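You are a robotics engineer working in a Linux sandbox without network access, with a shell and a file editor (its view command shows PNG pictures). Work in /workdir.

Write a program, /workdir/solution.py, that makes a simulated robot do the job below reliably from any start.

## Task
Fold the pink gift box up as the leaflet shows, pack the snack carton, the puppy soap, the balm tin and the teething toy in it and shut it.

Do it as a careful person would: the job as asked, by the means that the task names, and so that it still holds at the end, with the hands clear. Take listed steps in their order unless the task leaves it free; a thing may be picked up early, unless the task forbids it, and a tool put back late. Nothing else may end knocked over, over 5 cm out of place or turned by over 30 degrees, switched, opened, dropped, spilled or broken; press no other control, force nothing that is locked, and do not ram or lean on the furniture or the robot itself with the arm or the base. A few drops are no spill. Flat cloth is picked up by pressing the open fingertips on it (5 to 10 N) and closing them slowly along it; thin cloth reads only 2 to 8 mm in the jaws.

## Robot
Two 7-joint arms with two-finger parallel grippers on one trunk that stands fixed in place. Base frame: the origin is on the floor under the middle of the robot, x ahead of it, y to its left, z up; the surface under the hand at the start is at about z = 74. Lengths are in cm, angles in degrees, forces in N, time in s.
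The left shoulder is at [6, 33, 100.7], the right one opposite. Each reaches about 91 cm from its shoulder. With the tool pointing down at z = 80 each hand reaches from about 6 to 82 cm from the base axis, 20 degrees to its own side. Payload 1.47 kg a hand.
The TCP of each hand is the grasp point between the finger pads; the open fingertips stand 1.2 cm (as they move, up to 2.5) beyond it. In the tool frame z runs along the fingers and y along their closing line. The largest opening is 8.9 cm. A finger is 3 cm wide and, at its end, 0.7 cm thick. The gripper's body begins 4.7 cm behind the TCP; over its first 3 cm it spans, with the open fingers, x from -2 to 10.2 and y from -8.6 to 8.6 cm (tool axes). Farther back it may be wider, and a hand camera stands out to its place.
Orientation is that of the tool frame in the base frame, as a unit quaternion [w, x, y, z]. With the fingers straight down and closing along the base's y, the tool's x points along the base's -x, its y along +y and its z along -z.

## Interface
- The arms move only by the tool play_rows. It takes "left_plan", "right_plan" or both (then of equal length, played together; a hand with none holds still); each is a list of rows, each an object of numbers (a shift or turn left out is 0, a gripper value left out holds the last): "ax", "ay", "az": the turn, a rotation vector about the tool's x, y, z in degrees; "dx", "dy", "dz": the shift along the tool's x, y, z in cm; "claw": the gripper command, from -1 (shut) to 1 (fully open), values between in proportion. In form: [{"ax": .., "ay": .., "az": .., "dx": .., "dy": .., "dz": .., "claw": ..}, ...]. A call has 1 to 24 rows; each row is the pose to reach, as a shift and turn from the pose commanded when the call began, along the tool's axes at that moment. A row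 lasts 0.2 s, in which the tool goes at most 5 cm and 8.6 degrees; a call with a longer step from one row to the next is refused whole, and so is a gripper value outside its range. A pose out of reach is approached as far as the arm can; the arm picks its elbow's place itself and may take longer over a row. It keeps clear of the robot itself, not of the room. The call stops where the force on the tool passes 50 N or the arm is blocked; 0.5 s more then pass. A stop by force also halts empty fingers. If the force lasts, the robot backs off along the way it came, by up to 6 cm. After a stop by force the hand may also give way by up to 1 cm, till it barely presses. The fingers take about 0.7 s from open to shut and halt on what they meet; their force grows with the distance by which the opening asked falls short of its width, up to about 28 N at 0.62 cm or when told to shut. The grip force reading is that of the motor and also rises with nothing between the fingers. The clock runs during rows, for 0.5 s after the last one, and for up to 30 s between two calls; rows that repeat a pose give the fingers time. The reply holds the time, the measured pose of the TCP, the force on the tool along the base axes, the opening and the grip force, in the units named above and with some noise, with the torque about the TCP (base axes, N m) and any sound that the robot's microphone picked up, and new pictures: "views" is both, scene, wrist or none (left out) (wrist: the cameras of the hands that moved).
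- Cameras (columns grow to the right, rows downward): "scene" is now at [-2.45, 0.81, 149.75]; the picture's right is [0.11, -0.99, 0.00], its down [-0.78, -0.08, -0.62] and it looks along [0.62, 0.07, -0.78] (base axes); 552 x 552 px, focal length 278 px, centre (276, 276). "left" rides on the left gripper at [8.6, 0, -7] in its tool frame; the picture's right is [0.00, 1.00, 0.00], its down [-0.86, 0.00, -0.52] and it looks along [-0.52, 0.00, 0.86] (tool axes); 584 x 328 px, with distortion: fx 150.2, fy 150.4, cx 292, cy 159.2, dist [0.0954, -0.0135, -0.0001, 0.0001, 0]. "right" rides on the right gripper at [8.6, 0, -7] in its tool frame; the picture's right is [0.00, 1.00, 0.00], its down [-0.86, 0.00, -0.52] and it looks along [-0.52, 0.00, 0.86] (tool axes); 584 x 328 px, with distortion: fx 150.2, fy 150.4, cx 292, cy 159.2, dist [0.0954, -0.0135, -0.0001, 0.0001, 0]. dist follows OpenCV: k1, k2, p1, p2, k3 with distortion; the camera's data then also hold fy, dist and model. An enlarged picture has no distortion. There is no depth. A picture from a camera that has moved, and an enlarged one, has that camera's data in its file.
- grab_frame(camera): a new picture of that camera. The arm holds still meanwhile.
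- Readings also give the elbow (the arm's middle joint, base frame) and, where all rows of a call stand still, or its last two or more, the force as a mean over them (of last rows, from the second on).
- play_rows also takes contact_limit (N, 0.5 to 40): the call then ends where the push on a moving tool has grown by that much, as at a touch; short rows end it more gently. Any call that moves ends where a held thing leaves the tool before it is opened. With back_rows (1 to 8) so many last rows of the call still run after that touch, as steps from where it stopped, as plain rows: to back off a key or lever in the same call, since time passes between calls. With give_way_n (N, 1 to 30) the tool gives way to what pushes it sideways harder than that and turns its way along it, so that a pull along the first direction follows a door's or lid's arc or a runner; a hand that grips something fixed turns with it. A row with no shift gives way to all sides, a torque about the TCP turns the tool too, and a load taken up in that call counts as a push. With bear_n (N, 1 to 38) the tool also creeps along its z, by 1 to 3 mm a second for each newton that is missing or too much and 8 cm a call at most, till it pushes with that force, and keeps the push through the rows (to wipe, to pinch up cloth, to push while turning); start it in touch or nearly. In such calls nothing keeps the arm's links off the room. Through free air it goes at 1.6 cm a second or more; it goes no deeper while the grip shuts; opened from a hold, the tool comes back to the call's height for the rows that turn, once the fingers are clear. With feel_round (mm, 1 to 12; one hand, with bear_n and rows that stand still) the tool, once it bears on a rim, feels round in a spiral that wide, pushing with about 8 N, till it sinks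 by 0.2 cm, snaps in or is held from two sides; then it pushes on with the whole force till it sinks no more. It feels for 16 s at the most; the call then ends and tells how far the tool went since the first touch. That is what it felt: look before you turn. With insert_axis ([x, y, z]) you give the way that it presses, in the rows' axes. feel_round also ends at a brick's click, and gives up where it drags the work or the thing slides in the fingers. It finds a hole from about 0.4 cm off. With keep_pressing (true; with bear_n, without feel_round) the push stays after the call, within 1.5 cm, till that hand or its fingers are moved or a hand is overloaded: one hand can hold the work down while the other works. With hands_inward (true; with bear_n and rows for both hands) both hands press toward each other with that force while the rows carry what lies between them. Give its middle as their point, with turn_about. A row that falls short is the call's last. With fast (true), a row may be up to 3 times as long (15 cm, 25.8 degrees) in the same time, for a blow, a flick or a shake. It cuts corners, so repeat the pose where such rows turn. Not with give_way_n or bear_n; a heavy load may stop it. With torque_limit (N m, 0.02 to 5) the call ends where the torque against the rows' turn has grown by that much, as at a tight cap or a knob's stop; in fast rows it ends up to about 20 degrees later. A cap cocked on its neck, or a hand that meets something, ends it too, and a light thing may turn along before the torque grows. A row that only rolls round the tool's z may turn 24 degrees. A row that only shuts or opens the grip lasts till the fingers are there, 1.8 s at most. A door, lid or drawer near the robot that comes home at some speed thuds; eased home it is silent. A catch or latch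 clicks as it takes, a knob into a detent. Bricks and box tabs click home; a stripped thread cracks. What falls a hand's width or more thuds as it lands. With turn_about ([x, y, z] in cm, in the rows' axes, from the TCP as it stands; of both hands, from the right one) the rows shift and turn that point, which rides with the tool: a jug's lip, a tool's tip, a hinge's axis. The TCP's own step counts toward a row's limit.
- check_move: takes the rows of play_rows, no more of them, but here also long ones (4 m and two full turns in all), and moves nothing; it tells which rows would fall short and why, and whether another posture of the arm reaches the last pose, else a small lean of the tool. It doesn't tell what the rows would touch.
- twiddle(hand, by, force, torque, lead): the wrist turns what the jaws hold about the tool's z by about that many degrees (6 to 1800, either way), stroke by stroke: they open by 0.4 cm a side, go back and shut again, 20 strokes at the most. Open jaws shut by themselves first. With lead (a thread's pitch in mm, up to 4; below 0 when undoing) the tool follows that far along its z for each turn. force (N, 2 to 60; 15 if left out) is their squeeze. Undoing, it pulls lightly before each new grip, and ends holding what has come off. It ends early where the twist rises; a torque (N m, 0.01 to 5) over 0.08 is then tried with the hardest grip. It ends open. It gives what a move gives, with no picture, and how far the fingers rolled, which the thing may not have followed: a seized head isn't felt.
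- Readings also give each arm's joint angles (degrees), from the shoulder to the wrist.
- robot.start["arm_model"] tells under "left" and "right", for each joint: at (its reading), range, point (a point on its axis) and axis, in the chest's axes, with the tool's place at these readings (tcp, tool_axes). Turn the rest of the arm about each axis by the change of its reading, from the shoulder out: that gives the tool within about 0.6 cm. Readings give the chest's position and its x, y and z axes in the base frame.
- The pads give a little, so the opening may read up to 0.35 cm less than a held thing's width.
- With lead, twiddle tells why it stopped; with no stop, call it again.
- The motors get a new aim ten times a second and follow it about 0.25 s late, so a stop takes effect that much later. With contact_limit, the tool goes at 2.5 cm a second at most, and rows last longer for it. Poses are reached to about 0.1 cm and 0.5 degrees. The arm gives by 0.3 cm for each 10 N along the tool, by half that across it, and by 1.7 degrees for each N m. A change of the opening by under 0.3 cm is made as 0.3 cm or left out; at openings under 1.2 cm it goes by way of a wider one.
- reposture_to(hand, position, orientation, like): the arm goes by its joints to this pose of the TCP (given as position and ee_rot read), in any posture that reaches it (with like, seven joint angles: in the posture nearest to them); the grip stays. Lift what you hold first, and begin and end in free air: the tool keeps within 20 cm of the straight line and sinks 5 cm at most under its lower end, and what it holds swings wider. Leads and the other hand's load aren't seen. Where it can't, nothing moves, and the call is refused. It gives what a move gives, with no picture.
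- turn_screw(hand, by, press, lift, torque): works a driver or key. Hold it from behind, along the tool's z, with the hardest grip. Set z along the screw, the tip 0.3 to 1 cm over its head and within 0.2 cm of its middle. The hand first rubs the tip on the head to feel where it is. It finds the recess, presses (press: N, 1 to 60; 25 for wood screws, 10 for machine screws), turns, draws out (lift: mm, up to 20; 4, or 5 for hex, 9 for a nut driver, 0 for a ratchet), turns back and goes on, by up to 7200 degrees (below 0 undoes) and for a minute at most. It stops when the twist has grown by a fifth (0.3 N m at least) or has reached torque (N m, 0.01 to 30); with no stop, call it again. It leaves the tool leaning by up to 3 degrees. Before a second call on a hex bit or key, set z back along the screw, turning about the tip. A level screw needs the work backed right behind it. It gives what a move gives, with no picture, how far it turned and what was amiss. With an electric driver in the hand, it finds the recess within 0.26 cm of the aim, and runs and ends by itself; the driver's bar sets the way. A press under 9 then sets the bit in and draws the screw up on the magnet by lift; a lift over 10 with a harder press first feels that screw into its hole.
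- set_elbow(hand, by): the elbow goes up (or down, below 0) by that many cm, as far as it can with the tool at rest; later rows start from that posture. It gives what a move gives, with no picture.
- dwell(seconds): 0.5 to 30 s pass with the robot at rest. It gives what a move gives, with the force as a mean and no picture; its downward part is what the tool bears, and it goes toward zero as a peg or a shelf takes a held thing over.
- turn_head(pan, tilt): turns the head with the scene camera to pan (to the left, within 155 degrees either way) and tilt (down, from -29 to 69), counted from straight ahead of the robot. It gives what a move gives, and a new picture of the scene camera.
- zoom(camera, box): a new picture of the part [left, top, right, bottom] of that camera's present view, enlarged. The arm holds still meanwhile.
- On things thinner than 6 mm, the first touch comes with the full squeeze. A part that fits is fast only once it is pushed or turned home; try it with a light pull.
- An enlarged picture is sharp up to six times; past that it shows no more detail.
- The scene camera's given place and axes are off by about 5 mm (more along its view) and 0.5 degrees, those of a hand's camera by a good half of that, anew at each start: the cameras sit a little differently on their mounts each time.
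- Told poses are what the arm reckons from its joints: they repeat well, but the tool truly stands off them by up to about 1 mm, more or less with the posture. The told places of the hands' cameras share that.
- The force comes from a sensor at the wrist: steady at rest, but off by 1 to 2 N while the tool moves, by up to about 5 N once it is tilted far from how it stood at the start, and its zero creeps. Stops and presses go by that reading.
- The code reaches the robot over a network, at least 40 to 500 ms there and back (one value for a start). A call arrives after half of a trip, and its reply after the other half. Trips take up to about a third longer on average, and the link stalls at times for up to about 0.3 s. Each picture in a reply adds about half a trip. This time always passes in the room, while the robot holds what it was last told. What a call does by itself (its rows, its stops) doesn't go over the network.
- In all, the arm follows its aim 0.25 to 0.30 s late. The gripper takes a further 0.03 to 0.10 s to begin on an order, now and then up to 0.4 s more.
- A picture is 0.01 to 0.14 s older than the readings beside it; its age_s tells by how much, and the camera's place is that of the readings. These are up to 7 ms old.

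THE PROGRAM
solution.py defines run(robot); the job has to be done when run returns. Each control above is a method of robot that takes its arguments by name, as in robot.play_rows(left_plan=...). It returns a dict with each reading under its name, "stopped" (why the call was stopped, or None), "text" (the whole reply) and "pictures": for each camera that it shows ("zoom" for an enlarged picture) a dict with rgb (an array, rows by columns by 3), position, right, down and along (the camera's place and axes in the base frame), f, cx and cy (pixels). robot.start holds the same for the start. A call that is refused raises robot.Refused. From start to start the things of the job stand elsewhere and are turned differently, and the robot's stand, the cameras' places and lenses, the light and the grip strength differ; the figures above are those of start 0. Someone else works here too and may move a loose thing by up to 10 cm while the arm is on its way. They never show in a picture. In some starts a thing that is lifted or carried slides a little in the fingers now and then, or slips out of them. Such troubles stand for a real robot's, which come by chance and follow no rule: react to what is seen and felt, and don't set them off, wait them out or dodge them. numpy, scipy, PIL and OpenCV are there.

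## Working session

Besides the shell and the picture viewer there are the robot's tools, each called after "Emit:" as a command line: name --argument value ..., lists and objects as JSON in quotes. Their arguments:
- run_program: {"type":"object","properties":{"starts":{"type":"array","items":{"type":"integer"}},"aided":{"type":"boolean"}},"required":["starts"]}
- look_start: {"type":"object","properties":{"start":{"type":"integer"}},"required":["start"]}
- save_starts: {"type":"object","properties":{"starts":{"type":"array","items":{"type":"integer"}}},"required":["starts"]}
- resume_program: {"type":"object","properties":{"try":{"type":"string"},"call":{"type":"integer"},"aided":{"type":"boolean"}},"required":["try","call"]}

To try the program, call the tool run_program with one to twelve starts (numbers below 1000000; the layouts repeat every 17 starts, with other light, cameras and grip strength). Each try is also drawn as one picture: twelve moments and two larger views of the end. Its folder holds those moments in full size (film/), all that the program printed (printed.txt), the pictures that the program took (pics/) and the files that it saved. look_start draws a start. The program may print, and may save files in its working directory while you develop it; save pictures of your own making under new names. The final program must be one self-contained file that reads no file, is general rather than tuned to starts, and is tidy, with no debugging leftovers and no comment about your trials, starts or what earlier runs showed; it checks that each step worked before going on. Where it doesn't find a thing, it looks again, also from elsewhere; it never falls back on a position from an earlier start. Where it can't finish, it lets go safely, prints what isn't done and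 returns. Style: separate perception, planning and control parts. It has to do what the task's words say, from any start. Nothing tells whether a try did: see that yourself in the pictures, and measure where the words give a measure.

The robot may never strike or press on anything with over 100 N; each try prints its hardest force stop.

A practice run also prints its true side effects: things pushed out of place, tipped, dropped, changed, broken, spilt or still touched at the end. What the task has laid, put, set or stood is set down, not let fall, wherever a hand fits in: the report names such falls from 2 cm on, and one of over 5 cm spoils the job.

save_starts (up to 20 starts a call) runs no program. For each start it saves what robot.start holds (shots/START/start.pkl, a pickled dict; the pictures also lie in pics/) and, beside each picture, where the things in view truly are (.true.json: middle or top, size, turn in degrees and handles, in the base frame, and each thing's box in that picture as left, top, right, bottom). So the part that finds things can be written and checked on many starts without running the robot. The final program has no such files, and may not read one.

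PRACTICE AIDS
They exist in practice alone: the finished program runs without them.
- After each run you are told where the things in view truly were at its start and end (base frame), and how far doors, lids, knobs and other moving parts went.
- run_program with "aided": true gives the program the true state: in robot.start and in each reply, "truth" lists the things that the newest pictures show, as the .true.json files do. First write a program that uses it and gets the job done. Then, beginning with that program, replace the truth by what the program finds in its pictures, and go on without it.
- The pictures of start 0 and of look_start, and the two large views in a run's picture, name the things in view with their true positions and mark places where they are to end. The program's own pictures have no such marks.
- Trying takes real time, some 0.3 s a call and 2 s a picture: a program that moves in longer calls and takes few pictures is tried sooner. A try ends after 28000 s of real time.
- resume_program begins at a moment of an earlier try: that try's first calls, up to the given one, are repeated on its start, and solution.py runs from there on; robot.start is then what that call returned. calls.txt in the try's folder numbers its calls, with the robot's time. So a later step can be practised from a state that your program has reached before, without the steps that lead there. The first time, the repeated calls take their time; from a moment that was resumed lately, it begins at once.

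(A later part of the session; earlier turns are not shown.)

```bash
cd /workdir; ls; wc -l src/*.py
```

```text
__pycache__
dev
m
mk
pics
runs
shots
solution.py
src
start0
tmp
  108 src/a_geometry.py
  236 src/b_models.py
  336 src/c_perception.py
  269 src/e_planning.py
  746 src/g_control.py
   12 src/h_run.py
 1707 total
```

```bash
cd /workdir; cat src/g_control.py | sed -n 1,470p
```

```text
# ======================================================================================================
# Control
# ======================================================================================================

class Hand:
    """Moves one hand through poses in the base frame."""

    def __init__(self, link, side):
        self.link, self.side, self.name = link, side, HAND[side]
        start = link.robot.start
        self.arm = Arm(side, start['arm_model'][self.name], vec(*start['chest position']))
        self.aim = self.pose()

    def reading(self, what):
        return np.array(self.link.readings[f'{self.name}_{what}'], float)

    def pose(self):
        R = Rotation.from_quat(np.roll(self.reading('ee_rot'), -1)).as_matrix()
        return Pose(self.reading('position'), R, float(self.reading('width')))

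    def joints(self):
        return self.reading('joint angles')

    def hull(self):
        return self.arm.hull(self.joints(), self.pose())

    def resync(self):
        """Count further moves from where the hand is."""
        self.aim = self.pose()._replace(w=self.aim.w)

    def _rows(self, way, step, turn):
        rows, last = [], self.aim
        for goal in way:
            goal = Pose(*(old if new is None else new for old, new in zip(last, goal)))
            swing = to_turn(last.R.T @ goal.R)
            count = max(1, int(np.ceil(max(norm(goal.p - last.p) / step, norm(swing) / turn) - 1e-6)))
            for t in np.linspace(0, 1, count + 1)[1:]:
                rows.append(Pose(last.p + (goal.p - last.p) * t, last.R @ from_turn(swing * t),
                                 last.w + (goal.w - last.w) * t))
            last = goal
        return rows

    def _encode(self, row):
        values = (*(row.p - self.aim.p) @ self.aim.R, *to_turn(self.aim.R.T @ row.R),
                  np.clip(2 * row.w / OPEN - 1, -1, 1))
        return dict(zip(('dx', 'dy', 'dz', 'ax', 'ay', 'az', 'claw'), np.round(values, 4).tolist()))

    def move(self, way, step=4.0, turn=7.5, carrying=False, **options):
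        """Go through poses; False if a touch, the arm's reach or the loss of a load ended the move early."""
        rows = self._rows(way, step, turn)
        while rows:
            batch = rows[:24]
            plan = {f'{self.name}_plan': [self._encode(row) for row in batch]}
            reply = self.link.call('play_rows', **plan, **options)
            stop = re.search(r'stopped in row (\d+)', reply['text']) if reply['stopped'] else None
            done = min(int(stop[1]), len(batch)) if stop else len(batch)
            self.aim = batch[done - 1]
            short = norm(self.pose().p - self.aim.p) if 'out of reach' in reply['text'] else 0
            if reply['stopped'] or short or 'bear_n' in options:
                self.resync()
            if short > 2.5 or reply['stopped'] and (carrying or 'left the tool' not in reply['text']):
                return False
            rows = self._rows(rows[done - 1 if stop else done:], step, turn)
        return True

    def shift(self, by, **options):
        return self.move([Pose(self.aim.p + by)], **options)

    def set_opening(self, w):
        self.move([Pose(w=w)] * 2)
        return self.pose().w

    def withdraw(self, distance):
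        self.shift(-distance * self.aim.R[:, 2])
        self.resync()

    def rise_to(self, height):
        if self.aim.p[2] < TABLE + height:
            self.shift((TABLE + height - self.aim.p[2]) * Z)
            self.resync()

    def bear(self, force, direction=-Z, way=(Pose(),) * 4, **options):
        """Push with a force, at rest or along a way."""
        return self.move(way, bear_n=force, insert_axis=(direction @ self.aim.R).tolist(), **options)

    def hold_down(self, force):
        self.bear(force, keep_pressing=True, give_way_n=1)

    def travel(self, goal, **options):
        """Go straight through free air, turning the way that the joints' ranges allow."""
        way, joints, here = [Pose(w=goal.w)], self.arm.posture(goal), self.joints()
        if joints is not None:
            for t in np.linspace(0, 1, int(np.abs(joints - here).max() / 30) + 2)[1:-1]:
                R = self.arm.forward(here + (joints - here) * t)[0].R
                way.append(Pose(self.aim.p + (goal.p - self.aim.p) * t, R))
        arrived = self.move(way + [goal], **options)
        self.resync()
        return arrived

    def reposture(self, goal):
        """Go by the joints to a pose, in an easy posture; needs room around the hand."""
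        joints = self.arm.posture(goal)
        if joints is not None:
            quaternion = np.roll(Rotation.from_matrix(goal.R).as_quat(), 1)
            try:
                self.link.call('reposture_to', hand=self.name, position=goal.p.tolist(),
                               orientation=quaternion.tolist(), like=joints.tolist())
            except self.link.robot.Refused:
                pass
            self.resync()
        self.travel(goal)

    def untwist(self):
        """Take up an easy posture again if the arm has drifted far from it; needs room around the hand."""
        joints = self.arm.posture(self.aim)
        if joints is not None and np.abs(joints - self.joints()).max() > 40:
            self.reposture(self.aim)


class Link:
    """The robot: its latest readings, its hands and its cameras."""

    def __init__(self, robot):
        self.robot, self.readings = robot, robot.start
        self.hands = {side: Hand(self, side) for side in HAND}
        pictures = robot.start['pictures']
        self.cameras = {name: Camera(name, pictures[name], [0.25] * 6) for name in HAND.values()}
        self.cameras['scene'] = Camera('scene', pictures['scene'], (0.5, 0.5, 1, 0.5, 0.5, 0.5))
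        self.head = View(self.cameras['scene'], pictures['scene'], []).told

    def call(self, control, **arguments):
        reply = getattr(self.robot, control)(**arguments)
        if 'left_position' in reply:
            self.readings = reply
        return reply

    def wait(self, seconds):
        self.call('dwell', seconds=seconds)

    def look(self, name, points, margin=3):
        """An enlarged view of the points and a margin around them."""
        camera, eye, hull = self.cameras[name], self.head, []
        for hand in self.hands.values():
            if hand.name == name:
                p, R, _ = hand.pose()
                eye = Pose(p + R @ HAND_CAMERA.p, R @ HAND_CAMERA.R)
            else:
                hull += hand.hull()
        reply = self.call('zoom', camera=name, box=camera.window((points - eye.p) @ eye.R, margin))
        return View(camera, reply['pictures']['zoom'], hull)


class Bench:
    """What all steps share: the hands, and what is known of the table and the box."""

    def __init__(self, link):
        self.link, self.hands = link, link.hands
        self.box = self.edge = self.work = self.clutter = None

    def move(self, side, *way, **options):
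        return self.hands[side].move([self.box.pose_to_base(pose) for pose in way], **options)

    def travel(self, side, pose):
        self.hands[side].travel(self.box.pose_to_base(pose))

    def reposture(self, side, pose):
        self.hands[side].reposture(self.box.pose_to_base(pose))

    def shift(self, side, *by, **options):
        self.hands[side].shift(self.box.R @ vec(*by), **options)

    def pose(self, side):
        return self.box.pose_to_local(self.hands[side].pose())

    def park(self, side, height=16):
        self.hands[side].rise_to(height)
        self.travel(side, Pose(vec(side * 27, -4, height), leaning(side * 15, 0, 90 - 60 * side), 0))
        self.hands[side].untwist()

    def stand_aside(self):
        """Take both hands out of the head's view of the table."""
        for side, hand in self.hands.items():
            hand.rise_to(26)
            hand.reposture(Pose(vec(42, -side * 42, TABLE + 26), leaning(0, 0, -side * 90), OPEN))

    def look_at_table(self, camera='scene'):
        return self.link.look(camera, np.array(list(itertools.product((34, 100), (-35, 58), [TABLE]))))

    def track(self, *unknown, camera='scene'):
        """Measure the box anew; the creases named may be at any angle.

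        If it isn't where it was, search the table with the head's camera, then with those of the hands.
        """
        def measure(guess, name):
            view = self.link.look(name, np.vstack(guess.outlines()))
            box = measure_box(guess, view, unknown)
            return {agreement(box, view): box}

        fits = measure(self.box, camera)
        for name, enough in ((camera, 0.8), ('scene', 0.55), ('right', 0.55), ('left', 0.55)):
            if max(fits) < enough:
                fits.update(measure(search_box(self.box, self.look_at_table(name)), name))
        if max(fits) < 0.55:
            raise Unfinished('the box is not to be seen as it should be')
        self.box = fits[max(fits)]
        return self.box

    def hover(self, side, pose):
        """Go to a pose near the box, and follow the box if it was moved meanwhile."""
        for _ in range(4):
            before = self.box
            self.travel(side, pose)
            if norm(self.track().to_base(pose.p) - before.to_base(pose.p)) < 1:
                return
        raise Unfinished('the box does not lie still')

    def in_place(self, slack=1):
        u, v, _ = self.work.to_local(self.box.origin)
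        return max(abs(u) / 1.5, abs(v) / 0.4, abs(wrap(self.box.yaw - self.work.yaw)) / 1.2) < slack

    def pinch_front(self, side):
        pose = front_pinch_pose(side)
        self.reposture(side, shifted(pose, side * 10, -1, 9))
        self.hover(side, shifted(pose, 0, 0, 5))
        if self.move(side, pose, step=0.5, contact_limit=5) and self.hands[side].set_opening(0) < 0.7:
            return True
        self.release_front(side)
        return False

    def release_front(self, side):
        self.hands[side].set_opening(front_pinch_pose(side).w)
        self.hands[side].withdraw(6)

    def carry_box(self, side):
        """Slide the box, which this hand pinches, to the work place."""
        self.hands[side].move([self.work.pose_to_base(self.pose(side))._replace(w=None)], step=0.8, turn=2)
        self.box = self.box.changed(self.work.place())

    def realign(self, slack):
        """Bring the box, whose front wall stands, back to the work place if it has strayed."""
        def fetch():
            if not self.in_place(slack) and self.pinch_front(LEFT):
                self.track()
                self.carry_box(LEFT)
                self.release_front(LEFT)
                self.park(LEFT)
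                self.track()
            return self.in_place(slack)

        insist('bring the box back into place', fetch)

    def let_go(self):
        """Take both hands off whatever they hold, and out of the way."""
        for hand in self.hands.values():
            hand.resync()
            hand.set_opening(min(OPEN, hand.pose().w + 1.5))
            hand.withdraw(8)
            hand.rise_to(26)

    def survey(self):
        """Find the blank, the table's edge and the place to work at."""
        self.stand_aside()
        self.box = search_box(Box({'x': 60, 'y': 0, 'yaw': 0}), self.look_at_table())
        self.track()
        for _ in range(3):
            view = self.look_at_table()
            self.edge = find_table_edge(view)
            if self.edge:
                self.clutter = Clutter(view, self.box, self.edge)
                self.work = plan_work_place(self.edge, self.clutter)
                return
        raise Unfinished("the table's edge is not to be seen")

    def calibrate(self):
        """Learn the cameras' mounts from views of the blank, two of them from opposite sides."""
        self.track()
        views, near = [], self.pose(LEFT).R[0, 0] < 0
        for side, u, camera in ((LEFT, 0, 180 * near), (LEFT, 0, 180 * (not near)), (RIGHT, 5, 0)):
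            if side == RIGHT:
                self.park(LEFT, 26)
            self.hands[side].rise_to(26)
            self.travel(side, Pose(vec(u, 5 - u, 26), leaning(0, 0, camera), OPEN))
            views.append(self.link.look(HAND[side], np.vstack(self.box.outlines())))
        self.park(RIGHT, 26)
        views.append(self.link.look('scene', np.vstack(self.box.outlines())))
        self.box = fit_box(self.box, views, calibrate=True)
        if min(agreement(self.box, view) for view in views) < 0.6:
            for view in views:
                view.camera.mount = np.zeros(6)
            return False
        self.edge = find_table_edge(self.look_at_table()) or self.edge
        self.work = plan_work_place(self.edge, self.clutter)
        return True


def insist(what, step, tries=3):
    """Repeat a step till its check says that it worked."""
    if not any(step() for _ in range(tries)):
        raise Unfinished(f'could not {what}')


class Folder:
    """Folds the walls of the box up and locks them."""

    def __init__(self, bench):
        self.bench, self.hands, self.wait = bench, bench.hands, bench.link.wait

    def slide_blank(self):
        """Slide the blank to the work place under the open fingertips of the left hand."""
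        bench, hand = self.bench, self.hands[LEFT]
        if bench.in_place():
            return True
        R = leaning(0, 0, 0 if wrap(bench.work.yaw - bench.box.yaw) < -20 else 180)
        bench.hover(LEFT, tips_at(DRAG_POINT + 5 * Z, R, OPEN))
        bench.move(LEFT, tips_at(DRAG_POINT + 0.6 * Z, R, OPEN))
        hand.bear(10)
        for _ in range(8):
            grip, start = bench.pose(LEFT)._replace(w=None), hand.pose()
            if (bench.in_place() or norm((grip.p - DRAG_POINT)[:2]) > 4 or abs(grip.R[1, 0]) > 0.5
                    or abs(hand.joints()[6]) > 140):
                break
            place = plan_slide(bench.box, bench.work, bench.edge, bench.clutter)
            # The wrist gives before the card starts to slide, and the fingertips creep on it.
            leg, turn = place.to_base(grip.p) - start.p, place.yaw - bench.box.yaw
            goal = Pose(start.p + 1.08 * leg + 0.3 * unit(leg), rot(Z, 1.2 * turn) @ start.R)
            hand.bear(10, way=[goal, goal], step=0.6)
            bench.box = bench.box.changed(place.place())
            bench.track()
        hand.rise_to(6)
        bench.track()
        return bench.in_place(1.4)

    def hold(self, side, u, v, w=0, above=10):
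        pose = holding_pose(side, u, v, w)
        self.bench.hover(side, shifted(pose, 0, 0, above))
        self.bench.move(side, pose)
        self.hands[side].hold_down(30)
        self.bench.track()

    def lid_end(self, angle, aside=0):
        return back_lift_pose(self.bench.box, angle, aside)

    def start_back_wall(self):
        """Tip the blank over the table's edge to get under the lid's end, and raise that."""
        bench = self.bench
        bench.hover(LEFT, shifted(self.lid_end(3, 4), 0, 0, 5))
        tipping = tips_at((4, -9, 0.5), leaning(15, 0, 60))
        bench.hover(RIGHT, shifted(tipping, 0, 0, 6))
        bench.move(LEFT, shifted(self.lid_end(3, 4), 0, 0, 5), self.lid_end(8, 4))
        bench.move(RIGHT, tipping)
        bench.move(RIGHT, shifted(tipping, 0, 0, -0.9), step=0.25)
        bench.move(LEFT, self.lid_end(8), step=1)
        bench.move(RIGHT, shifted(tipping, 0, 0, 0.5), step=0.3)
        self.hands[RIGHT].rise_to(7)
        pose = holding_pose(RIGHT, 2, 0)
        bench.travel(RIGHT, shifted(pose, 0, 0, 4))
        bench.move(RIGHT, pose)
        self.hands[RIGHT].hold_down(30)
        if bench.track('back')['back'] > 3:
            bench.move(LEFT, *map(self.lid_end, [*sweep(10, 28, 3), *sweep(35, 85, 5), *sweep(80, 30, 10)]))
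        else:
            self.hands[LEFT].withdraw(8)
        self.hands[RIGHT].rise_to(6)
        return bench.track('back')['back'] > 25

    def set_back_wall(self, overfold=160):
        """Lay the back wall over till its crease keeps it upright."""
        bench = self.bench
        self.hold(RIGHT, 18.5, 1.3, w=5, above=4)
        down_the_lid = [back_press_pose(128, radius) for radius in (17, 12, 8, 4.6)]
        bench.move(LEFT, *map(self.lid_end, sweep(bench.box['back'] - 8, 130, 5)))
        bench.move(LEFT, *down_the_lid, step=1.5)
        bench.move(LEFT, *map(back_press_pose, sweep(130, overfold, 3)))
        self.wait(15)
        bench.move(LEFT, *map(back_press_pose, sweep(overfold - 5, 130, 5)), *down_the_lid[::-1], step=1.5)
        bench.move(LEFT, *map(self.lid_end, sweep(128, 72, 5)))
        self.hands[RIGHT].rise_to(6)
        bench.box = bench.box.changed({'back': 90, 'left back ear': -18, 'right back ear': -18})
        return bench.track('back')['back'] > 83

    def set_front_wall(self, overfold=164):
        """Lift the front wall from below and lay it over till its crease keeps it upright."""
        bench = self.bench
        first = max(-12, bench.box['front'] - 25)
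        under = front_wall_pose(first)
        bench.travel(RIGHT, shifted(under, 0, -2, 10))
        bench.move(RIGHT, shifted(under, 0, -2, 3))
        if bench.move(RIGHT, shifted(under, 0, -2, 0), under, step=0.5, contact_limit=8):
            bench.move(RIGHT, *map(front_wall_pose, [*sweep(first + 4, 140, 4.7), *sweep(143, overfold, 3)]))
            self.wait(15)
            bench.move(RIGHT, *map(front_wall_pose, sweep(155, 60, 8)))
            bench.box = bench.box.changed({'front': 90, 'left front ear': -28, 'right front ear': -28})
        bench.shift(RIGHT, 0, -2, 6)
        bench.park(RIGHT, 12)
        return bench.track('front')['front'] > 83

    def fold_ear(self, side, end, overfold=150):
        bench, name = self.bench, f'{HAND[side]} {end} ear'
        first = max(-42, bench.box[name] - 22)

        def pose(angle):
            return (back_ear_pose if end == 'back' else front_ear_pose)(side, angle)

        if end == 'back':
            bench.travel(side, shifted(pose(first), side * 8, 1, 8))
            bench.move(side, shifted(pose(first), side * 5, 1.5, 0.3), shifted(pose(first), 0, 1.5, 0.1), step=2)
        else:
            bench.travel(side, shifted(pose(first), 0, -1.5, 7))
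            bench.move(side, shifted(pose(first), 0, -1.5, 0), step=2)
        bench.move(side, *map(pose, [*sweep(first, 90, 7), *sweep(95, overfold, 6.2)]))
        self.wait(15)
        bench.move(side, *map(pose, sweep(overfold, 85, 8.2)))
        self.hands[side].withdraw(9)
        bench.shift(side, side * 10, 0, 1)
        bench.box = bench.box.changed({name: 90})
        return bench.track(name)[name] > 78

    def straighten_back_wall(self):
        """Folding its ears pushes the back wall outward; push it upright again."""
        bench = self.bench
        bench.travel(LEFT, self.lid_end(74, 10))
        bench.move(LEFT, self.lid_end(74))
        bench.move(LEFT, self.lid_end(85), self.lid_end(96), step=0.8)
        bench.move(LEFT, self.lid_end(76), self.lid_end(76, 12), step=2)
        return bench.track('back')['back'] > 85

    def touch_side_edge(self, side, v):
        """Bring the back of a finger to the free edge of a side, where that juts over the table."""
        bench, pose = self.bench, side_roll_pose(side, v, 0, 0, 12)
        bench.travel(side, shifted(pose, side * 1.2, 0, 9))
        bench.move(side, shifted(pose, side * 1.2, 0, 4.2))
        if bench.move(side, shifted(pose, side * 1.2, 0, 0), contact_limit=4, step=0.5):
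            bench.move(side, shifted(pose, -side * 0.8, 0, 0), contact_limit=1.5, step=0.1)
            miss = bench.pose(side).p[0] - pose.p[0]
            if abs(miss) < 0.7:
                bench.box = bench.box.changed(dict(zip('xy', bench.box.to_base((miss / 2, 0, 0)))))
                return True
        bench.shift(side, side * 1.5, 0, 0)
        bench.park(side)
        bench.track()
        return False

    def roll_side(self, side):
        """Buckle a side at its top crease, raise the outer wall and roll the inner one in over the ears."""
        bench = self.bench

        def roll(v, *stations, **options):
            bench.move(side, *(side_roll_pose(side, v, *station) for station in stations), **options)

        v = np.clip(-1.9 - bench.edge.to_local(bench.box.to_base((side * 24, 0, 0)))[1], -5.6, -5)
        if not self.touch_side_edge(side, v):
            return False
        roll(v, (3, 3, 12), (7, 9, 12), (10, 17, 10), (12, 27, 3), (13, 40, 0), (13, 55, 0), step=0.4, turn=4)
        roll(v, (13, 68, 3), (13, 78, 18), (13, 90, 22, 3.2), (12, 110, 30, 3.2), (10, 130, 30, 3.2),
             (8, 140, 30, 3.2), step=0.5, turn=4)
        self.wait(3)
        roll(v, (10, 128, 55, 2.6), step=0.5, turn=4)
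        raising = ((v, 22, 55, 0), (-3.5, 40, 55, 0), (-2.5, 55, 48, -5), (-2.5, 72, 33, -10),
                   (-2.5, 87, 18, -15))
        bench.move(side, *(side_raise_pose(side, *station) for station in raising), step=0.4, turn=4)
        roll(-2.5, (88, 120, 15, 3.8, -15, None), (89, 140, 8, 4.0, -15, None),
             (90, 148, 2, 4.4, -15, 3.2, 99), (90, 159, -2, 4.8, -15, 2.6, 98), step=0.3, turn=3)
        bench.box = bench.box.changed({f'{HAND[side]} {part}': 90 for part in SIDE_PARTS})
        return True

    def lock_side(self, side):
        """Squeeze the double wall, rock it till its tabs are over their slots, and press it home."""
        bench, hand, lean = self.bench, self.hands[side], -2
        hand.set_opening(0)
        for rock in (0, 4, 3, -5, 0):
```

```bash
cd /workdir; cat src/g_control.py | sed -n 470,760p; cat src/h_run.py
```

```text
        for rock in (0, 4, 3, -5, 0):
            p, R, w = bench.pose(side)
            rock = -lean if w < 1.3 else rock
            pivot, turn, lean = p + R[:, 2] * tip_depth(w) + side * w / 2 * X, rot(Y, side * rock), lean + rock
            rocked = bench.box.pose_to_base(Pose(pivot + turn @ (p - pivot), turn @ R))
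            hand.bear(4, side * bench.box.R[:, 0], [rocked] * 4, turn=1.5)
        if hand.pose().w > 1.2:
            return False
        hand.set_opening(3)
        hand.withdraw(6)
        bench.track()
        on_top = tips_at((side * 8.5, -1.5, 7), leaning(0, -15, 90))
        bench.move(side, shifted(on_top, 0, 0, 1), on_top)
        hand.bear(25, way=[Pose()] * 5)
        hand.withdraw(2)
        return True

    def pinch_side(self, side):
        pose = side_pinch_pose(side)
        self.bench.move(side, shifted(pose, 0, -1, 5), pose)
        self.hands[side].set_opening(0)

    def run(self):
        bench, left, right = self.bench, self.hands[LEFT], self.hands[RIGHT]
        insist('slide the blank to the edge', self.slide_blank, 6)
        insist('measure the blank', bench.calibrate)
        insist('slide the blank to the edge', self.slide_blank, 6)
        insist('lift the back wall', self.start_back_wall)
        insist('fold the back wall', self.set_back_wall)
        bench.move(LEFT, self.lid_end(72, 12))
        bench.park(RIGHT)
        bench.park(LEFT)
        self.hold(LEFT, 4, 2)
        insist('fold the front wall', self.set_front_wall)
        for end in ('back', 'front'):
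            insist(f'fold the right {end} ear', lambda: self.fold_ear(RIGHT, end))
        bench.park(RIGHT)
        left.withdraw(9)
        bench.park(LEFT)
        bench.track()
        bench.realign(1.5)
        self.hold(RIGHT, 4, 0)
        for end in ('back', 'front'):
            insist(f'fold the left {end} ear', lambda: self.fold_ear(LEFT, end))
        insist('straighten the back wall', self.straighten_back_wall)
        insist('roll the left side in', lambda: self.roll_side(LEFT))
        right.hold_down(6)
        insist('lock the left side', lambda: self.lock_side(LEFT))
        right.withdraw(9)
        bench.park(RIGHT)
        bench.track()
        self.pinch_side(LEFT)
        bench.track()
        insist('roll the right side in', lambda: self.roll_side(RIGHT))
        insist('lock the right side', lambda: self.lock_side(RIGHT))
        bench.work = Frame(*bench.work.to_base((4, 6, 0))[:2], bench.work.yaw)
        bench.carry_box(LEFT)
        left.set_opening(3)
        for side in (RIGHT, LEFT):
            self.hands[side].withdraw(6)
            bench.shift(side, side * 12, -2, 2)
            bench.park(side)
        bench.track()


class Packer:
    """Lays the goods into the open box with the right hand."""

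    def __init__(self, bench):
        self.bench, self.hand, self.link = bench, bench.hands[RIGHT], bench.link

    def search(self, good):
        """Look for a good from the hand, then from the head."""
        bench = self.bench
        near = bench.edge.origin[0]
        chart = Chart((near, near + 50), (-50, 55), TABLE + 1.5)
        self.hand.rise_to(22)
        self.hand.travel(Pose(vec(near + 8, -14, TABLE + 24), leaning(-25, 0, 165), OPEN))
        self.hand.untwist()
        found = find_good(good, self.link.look('right', chart.points[::20, :120:20].reshape(-1, 3)), chart)
        if found is None:
            bench.stand_aside()
            found = find_good(good, bench.look_at_table(), chart)
        return found

    def approach(self, slot, found):
        """Go above a good till it is seen where it was thought to be; gives the grip on it, or None."""
        for attempt in range(5):
            grip = plan_grip(slot, found.frame, self.hand.arm)
            if grip is None:
                return None
            above = shifted(grip, 0, 0, 7)._replace(w=OPEN)
            if attempt and norm(above.p - self.hand.pose().p) < 0.6:
                return grip
            if norm(to_turn(above.R.T @ self.hand.aim.R)) > 30:
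                self.hand.rise_to(18)
                self.hand.reposture(shifted(above, -5, 0, 7))
            self.hand.travel(above)
            middle = found.frame.origin + Z
            found = find_good(slot.good, self.link.look('right', middle[None], 10), Chart.around(middle, 15, 0.5))
            if found is None:
                return None
        return None

    def holds(self):
        return self.hand.reading('gripper_force') > 6

    def pick(self, slot, grip):
        hand, wide = self.hand, min(OPEN, slot.width + 1.6)
        hand.move([shifted(grip, 0, 0, 2.8)._replace(w=wide)])
        if hand.move([grip._replace(w=wide)], step=0.4, contact_limit=4):
            w = hand.set_opening(slot.width - 0.35)
            if self.holds() and abs(w - slot.width) < 0.45 and hand.shift(2.8 * Z, step=1, carrying=True):
                return True
        hand.set_opening(wide)
        return False

    def carry(self, way):
        return self.hand.move(way, step=2, turn=6, carrying=True) and self.holds()

    def lay(self, slot):
        """Carry a good low to the side of the box, lift it over the wall and set it down."""
        bench, hand, goal = self.bench, self.hand, laying_pose(slot)._replace(w=None)
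        beside = vec(*bench.box.to_base((26, -2, 0))[:2], max(hand.aim.p[2], TABLE + 6.3))
        if not self.carry(plan_carry(hand.aim, hand.joints()[6], beside, bench.box.yaw - 90, hand.arm)):
            return False
        bench.track()
        way = [goal._replace(p=vec(17, -2, goal.p[2] + 4)), goal._replace(p=vec(15, -2, goal.p[2] + 7.5))]
        for inward in (0, 0.8, 1.6):
            spot = shifted(goal, *(-inward * unit(vec(slot.u, slot.v, 0))))
            if not self.carry(map(bench.box.pose_to_base, [*way, shifted(spot, 0, -0.3, 7.5)])):
                return False
            bench.move(RIGHT, shifted(spot, 0, -0.3, 2.6), shifted(spot, 0, 0, 2.3), shifted(spot, 0, 0, -0.15),
                       step=0.3, contact_limit=2, carrying=True)
            if bench.pose(RIGHT).p[2] < goal.p[2] + 3.3:
                hand.move([Pose(w=w) for w in sweep(slot.width, slot.width + 0.7, 0.35)])
                bench.shift(RIGHT, -np.sign(slot.u) * 0.3, 0, 3, step=1)
                return True
            way = [shifted(spot, 0, -0.3, 7.5)]
        return False

    def put_back(self, grip):
        """Set a good that is still in the hand down where it was taken."""
        self.hand.rise_to(12)
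        self.hand.travel(shifted(grip, 0, 0, 8)._replace(w=None))
        self.hand.move([grip._replace(w=None)], step=0.4, contact_limit=2)
        self.hand.set_opening(OPEN)

    def is_packed(self, good):
        bench, above = self.bench, Pose(vec(1, -1, 16), leaning(0, -10, -90), OPEN)
        self.hand.rise_to(14)
        if bench.pose(RIGHT).p[0] > 10:
            bench.travel(RIGHT, shifted(above, 27, -2, 4))
        bench.move(RIGHT, above)
        middle = bench.box.to_base(1.3 * Z)
        found = find_good(good, self.link.look('right', middle[None], 9), Chart.around(middle, 8, 0.5))
        return found is not None and (np.abs(bench.box.to_local(found.frame.origin)[:2]) < (7, 5)).all()

    def pack(self, slot):
        found = self.search(slot.good)
        if found is None or found.on == 'box':
            return self.is_packed(slot.good)
        grip = self.approach(slot, found)
        if grip and self.pick(slot, grip):
            if self.lay(slot):
                return self.is_packed(slot.good)
            if self.holds():
                self.put_back(grip)
        return False

    def run(self):
        for slot in SLOTS:
            self.bench.realign(8)
            insist(f'pack the {slot.good.name}', lambda: self.pack(slot), 5)
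        self.bench.shift(RIGHT, 20, -3, 0)
        self.bench.park(RIGHT)


class Closer:
    """Folds the lid's wings and tuck flap, and shuts the lid with them inside."""

    def __init__(self, bench):
        self.bench, self.hands, self.wait = bench, bench.hands, bench.link.wait

    def hold_front(self, side):
        """Hold the box down by its front wall."""
        insist('take hold of the front wall', lambda: self.bench.pinch_front(side))
        self.hands[side].hold_down(15)
        self.bench.track()

    def fold_wing(self, side):
        bench, name = self.bench, f'{HAND[side]} wing'
        first = max(0, bench.box[name] - 20)

        def pose(angle):
            return with_lid(bench.box, wing_pose(side, angle))

        astride = shifted(pose(first), 0, 3.2 * (first < 20), 0)
        bench.reposture(side, shifted(astride, side * 5, 0, 7))
        bench.move(side, astride)
        bench.move(side, *map(pose, sweep(first, 154, 7)), step=0.5)
        bench.move(side, pose(178), pose(178))
        self.wait(6)
        bench.move(side, *map(pose, (150, 130, 110, 95, 80)), shifted(pose(80), side * 10, 0, 6))
        bench.box = bench.box.changed({name: 100})
        return bench.track(name)[name] > 92

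    def fold_flap(self):
        bench = self.bench
        first = bench.box['flap']

        def pose(angle, w=0):
            return with_lid(bench.box, flap_pose(angle, w))

        bench.reposture(RIGHT, shifted(pose(first, 3), 14, 0, 3))
        bench.move(RIGHT, pose(first, 3), step=2)
        self.hands[RIGHT].set_opening(0)
        bench.move(RIGHT, *map(pose, sweep(first, 95, 5)))
        bench.move(RIGHT, *map(pose, sweep(95, 55, 7)))
        self.hands[RIGHT].set_opening(3)
        bench.shift(RIGHT, 13, 0, 2)
        bench.box = bench.box.changed({'flap': 48})
        return bench.track('flap')['flap'] > 35

    def back_up(self):
        """Put the right fingers behind the box, so that it doesn't slide away."""
        bench = self.bench
        bench.reposture(RIGHT, shifted(backstop_pose(), 14, 2, 10))
        bench.track()
        bench.move(RIGHT, shifted(backstop_pose(), 0, 1.5, 0))
        bench.move(RIGHT, backstop_pose(), step=0.5)

    def straddle_lid(self):
        """Take the lid's front crease between the left fingers and bring the lid half way down."""
        bench, lid, flap = self.bench, self.bench.box['lid'], self.bench.box['flap']
        if lid < 20:
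            stations = ((lid, flap, 0, 0), (lid + 3, 70, 0, 0), (lid + 5, 85, 0, 0), (lid + 5, 85, 0, 5),
                        (lid + 15, 86, 0, 5), (lid / 4 + 32, 88, 0), (40, 92, 8), (48, 100, 14))
        else:
            stations = ((lid - 5, 60, 8), (lid, 75, 10), (lid / 2 + 24, 88, 12), (48, 100, 14))
        way = [lid_grip_pose(*station) for station in stations]
        self.hands[LEFT].rise_to(way[0].p[2] + 4)
        bench.move(LEFT, shifted(way[0], 0, 0, 4))
        bench.move(LEFT, *way, step=0.55)

    def shut_lid(self):
        """Bend the flap in while the lid comes down, so that it enters behind the front wall."""
        bench = self.bench
        self.back_up()
        self.straddle_lid()
        bench.move(LEFT, *(lid_grip_pose(50, flap, 17, gap=0.3) for flap in (110, 118, 122)), step=0.3)
        bench.move(LEFT, *(lid_grip_pose(lid, 122, 18, gap=0.3) for lid in (56, 62, 69)),
                   step=0.3, contact_limit=8)
        for lid in (73, 83, 91):
            bench.move(LEFT, lid_press_pose(lid), step=0.3, contact_limit=12)
        self.wait(5)
        self.hands[LEFT].withdraw(8)
        bench.shift(LEFT, -20, 0, 6)
        bench.shift(RIGHT, 12, 2, 6)
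        bench.box = bench.box.changed({'lid': 90, 'flap': 90})
        bench.move(RIGHT, Pose(vec(18, 0, 16), leaning(37, 0, 0), OPEN))
        return bench.track('lid', camera='right')['lid'] > 84

    def run(self):
        bench = self.bench
        self.hold_front(RIGHT)
        insist('fold the left wing', lambda: self.fold_wing(LEFT))
        bench.release_front(RIGHT)
        bench.shift(RIGHT, 12, 0, 2)
        self.hold_front(LEFT)
        insist('fold the tuck flap', self.fold_flap)
        insist('fold the right wing', lambda: self.fold_wing(RIGHT))
        bench.release_front(LEFT)
        insist('shut the lid', self.shut_lid)
        bench.park(RIGHT)


def run(robot):
    bench = Bench(Link(robot))
    steps = {'find the box': bench.survey, 'fold the box up': Folder(bench).run,
             'pack the goods': Packer(bench).run, 'shut the box': Closer(bench).run}
    for index, step in enumerate(steps.values()):
        try:
            step()
        except (Unfinished, robot.Refused) as trouble:
            bench.let_go()
            print(f'Not done: {", ".join(list(steps)[index:])} ({trouble}).')
            return
    print('The gift box is folded, packed and shut.')
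```

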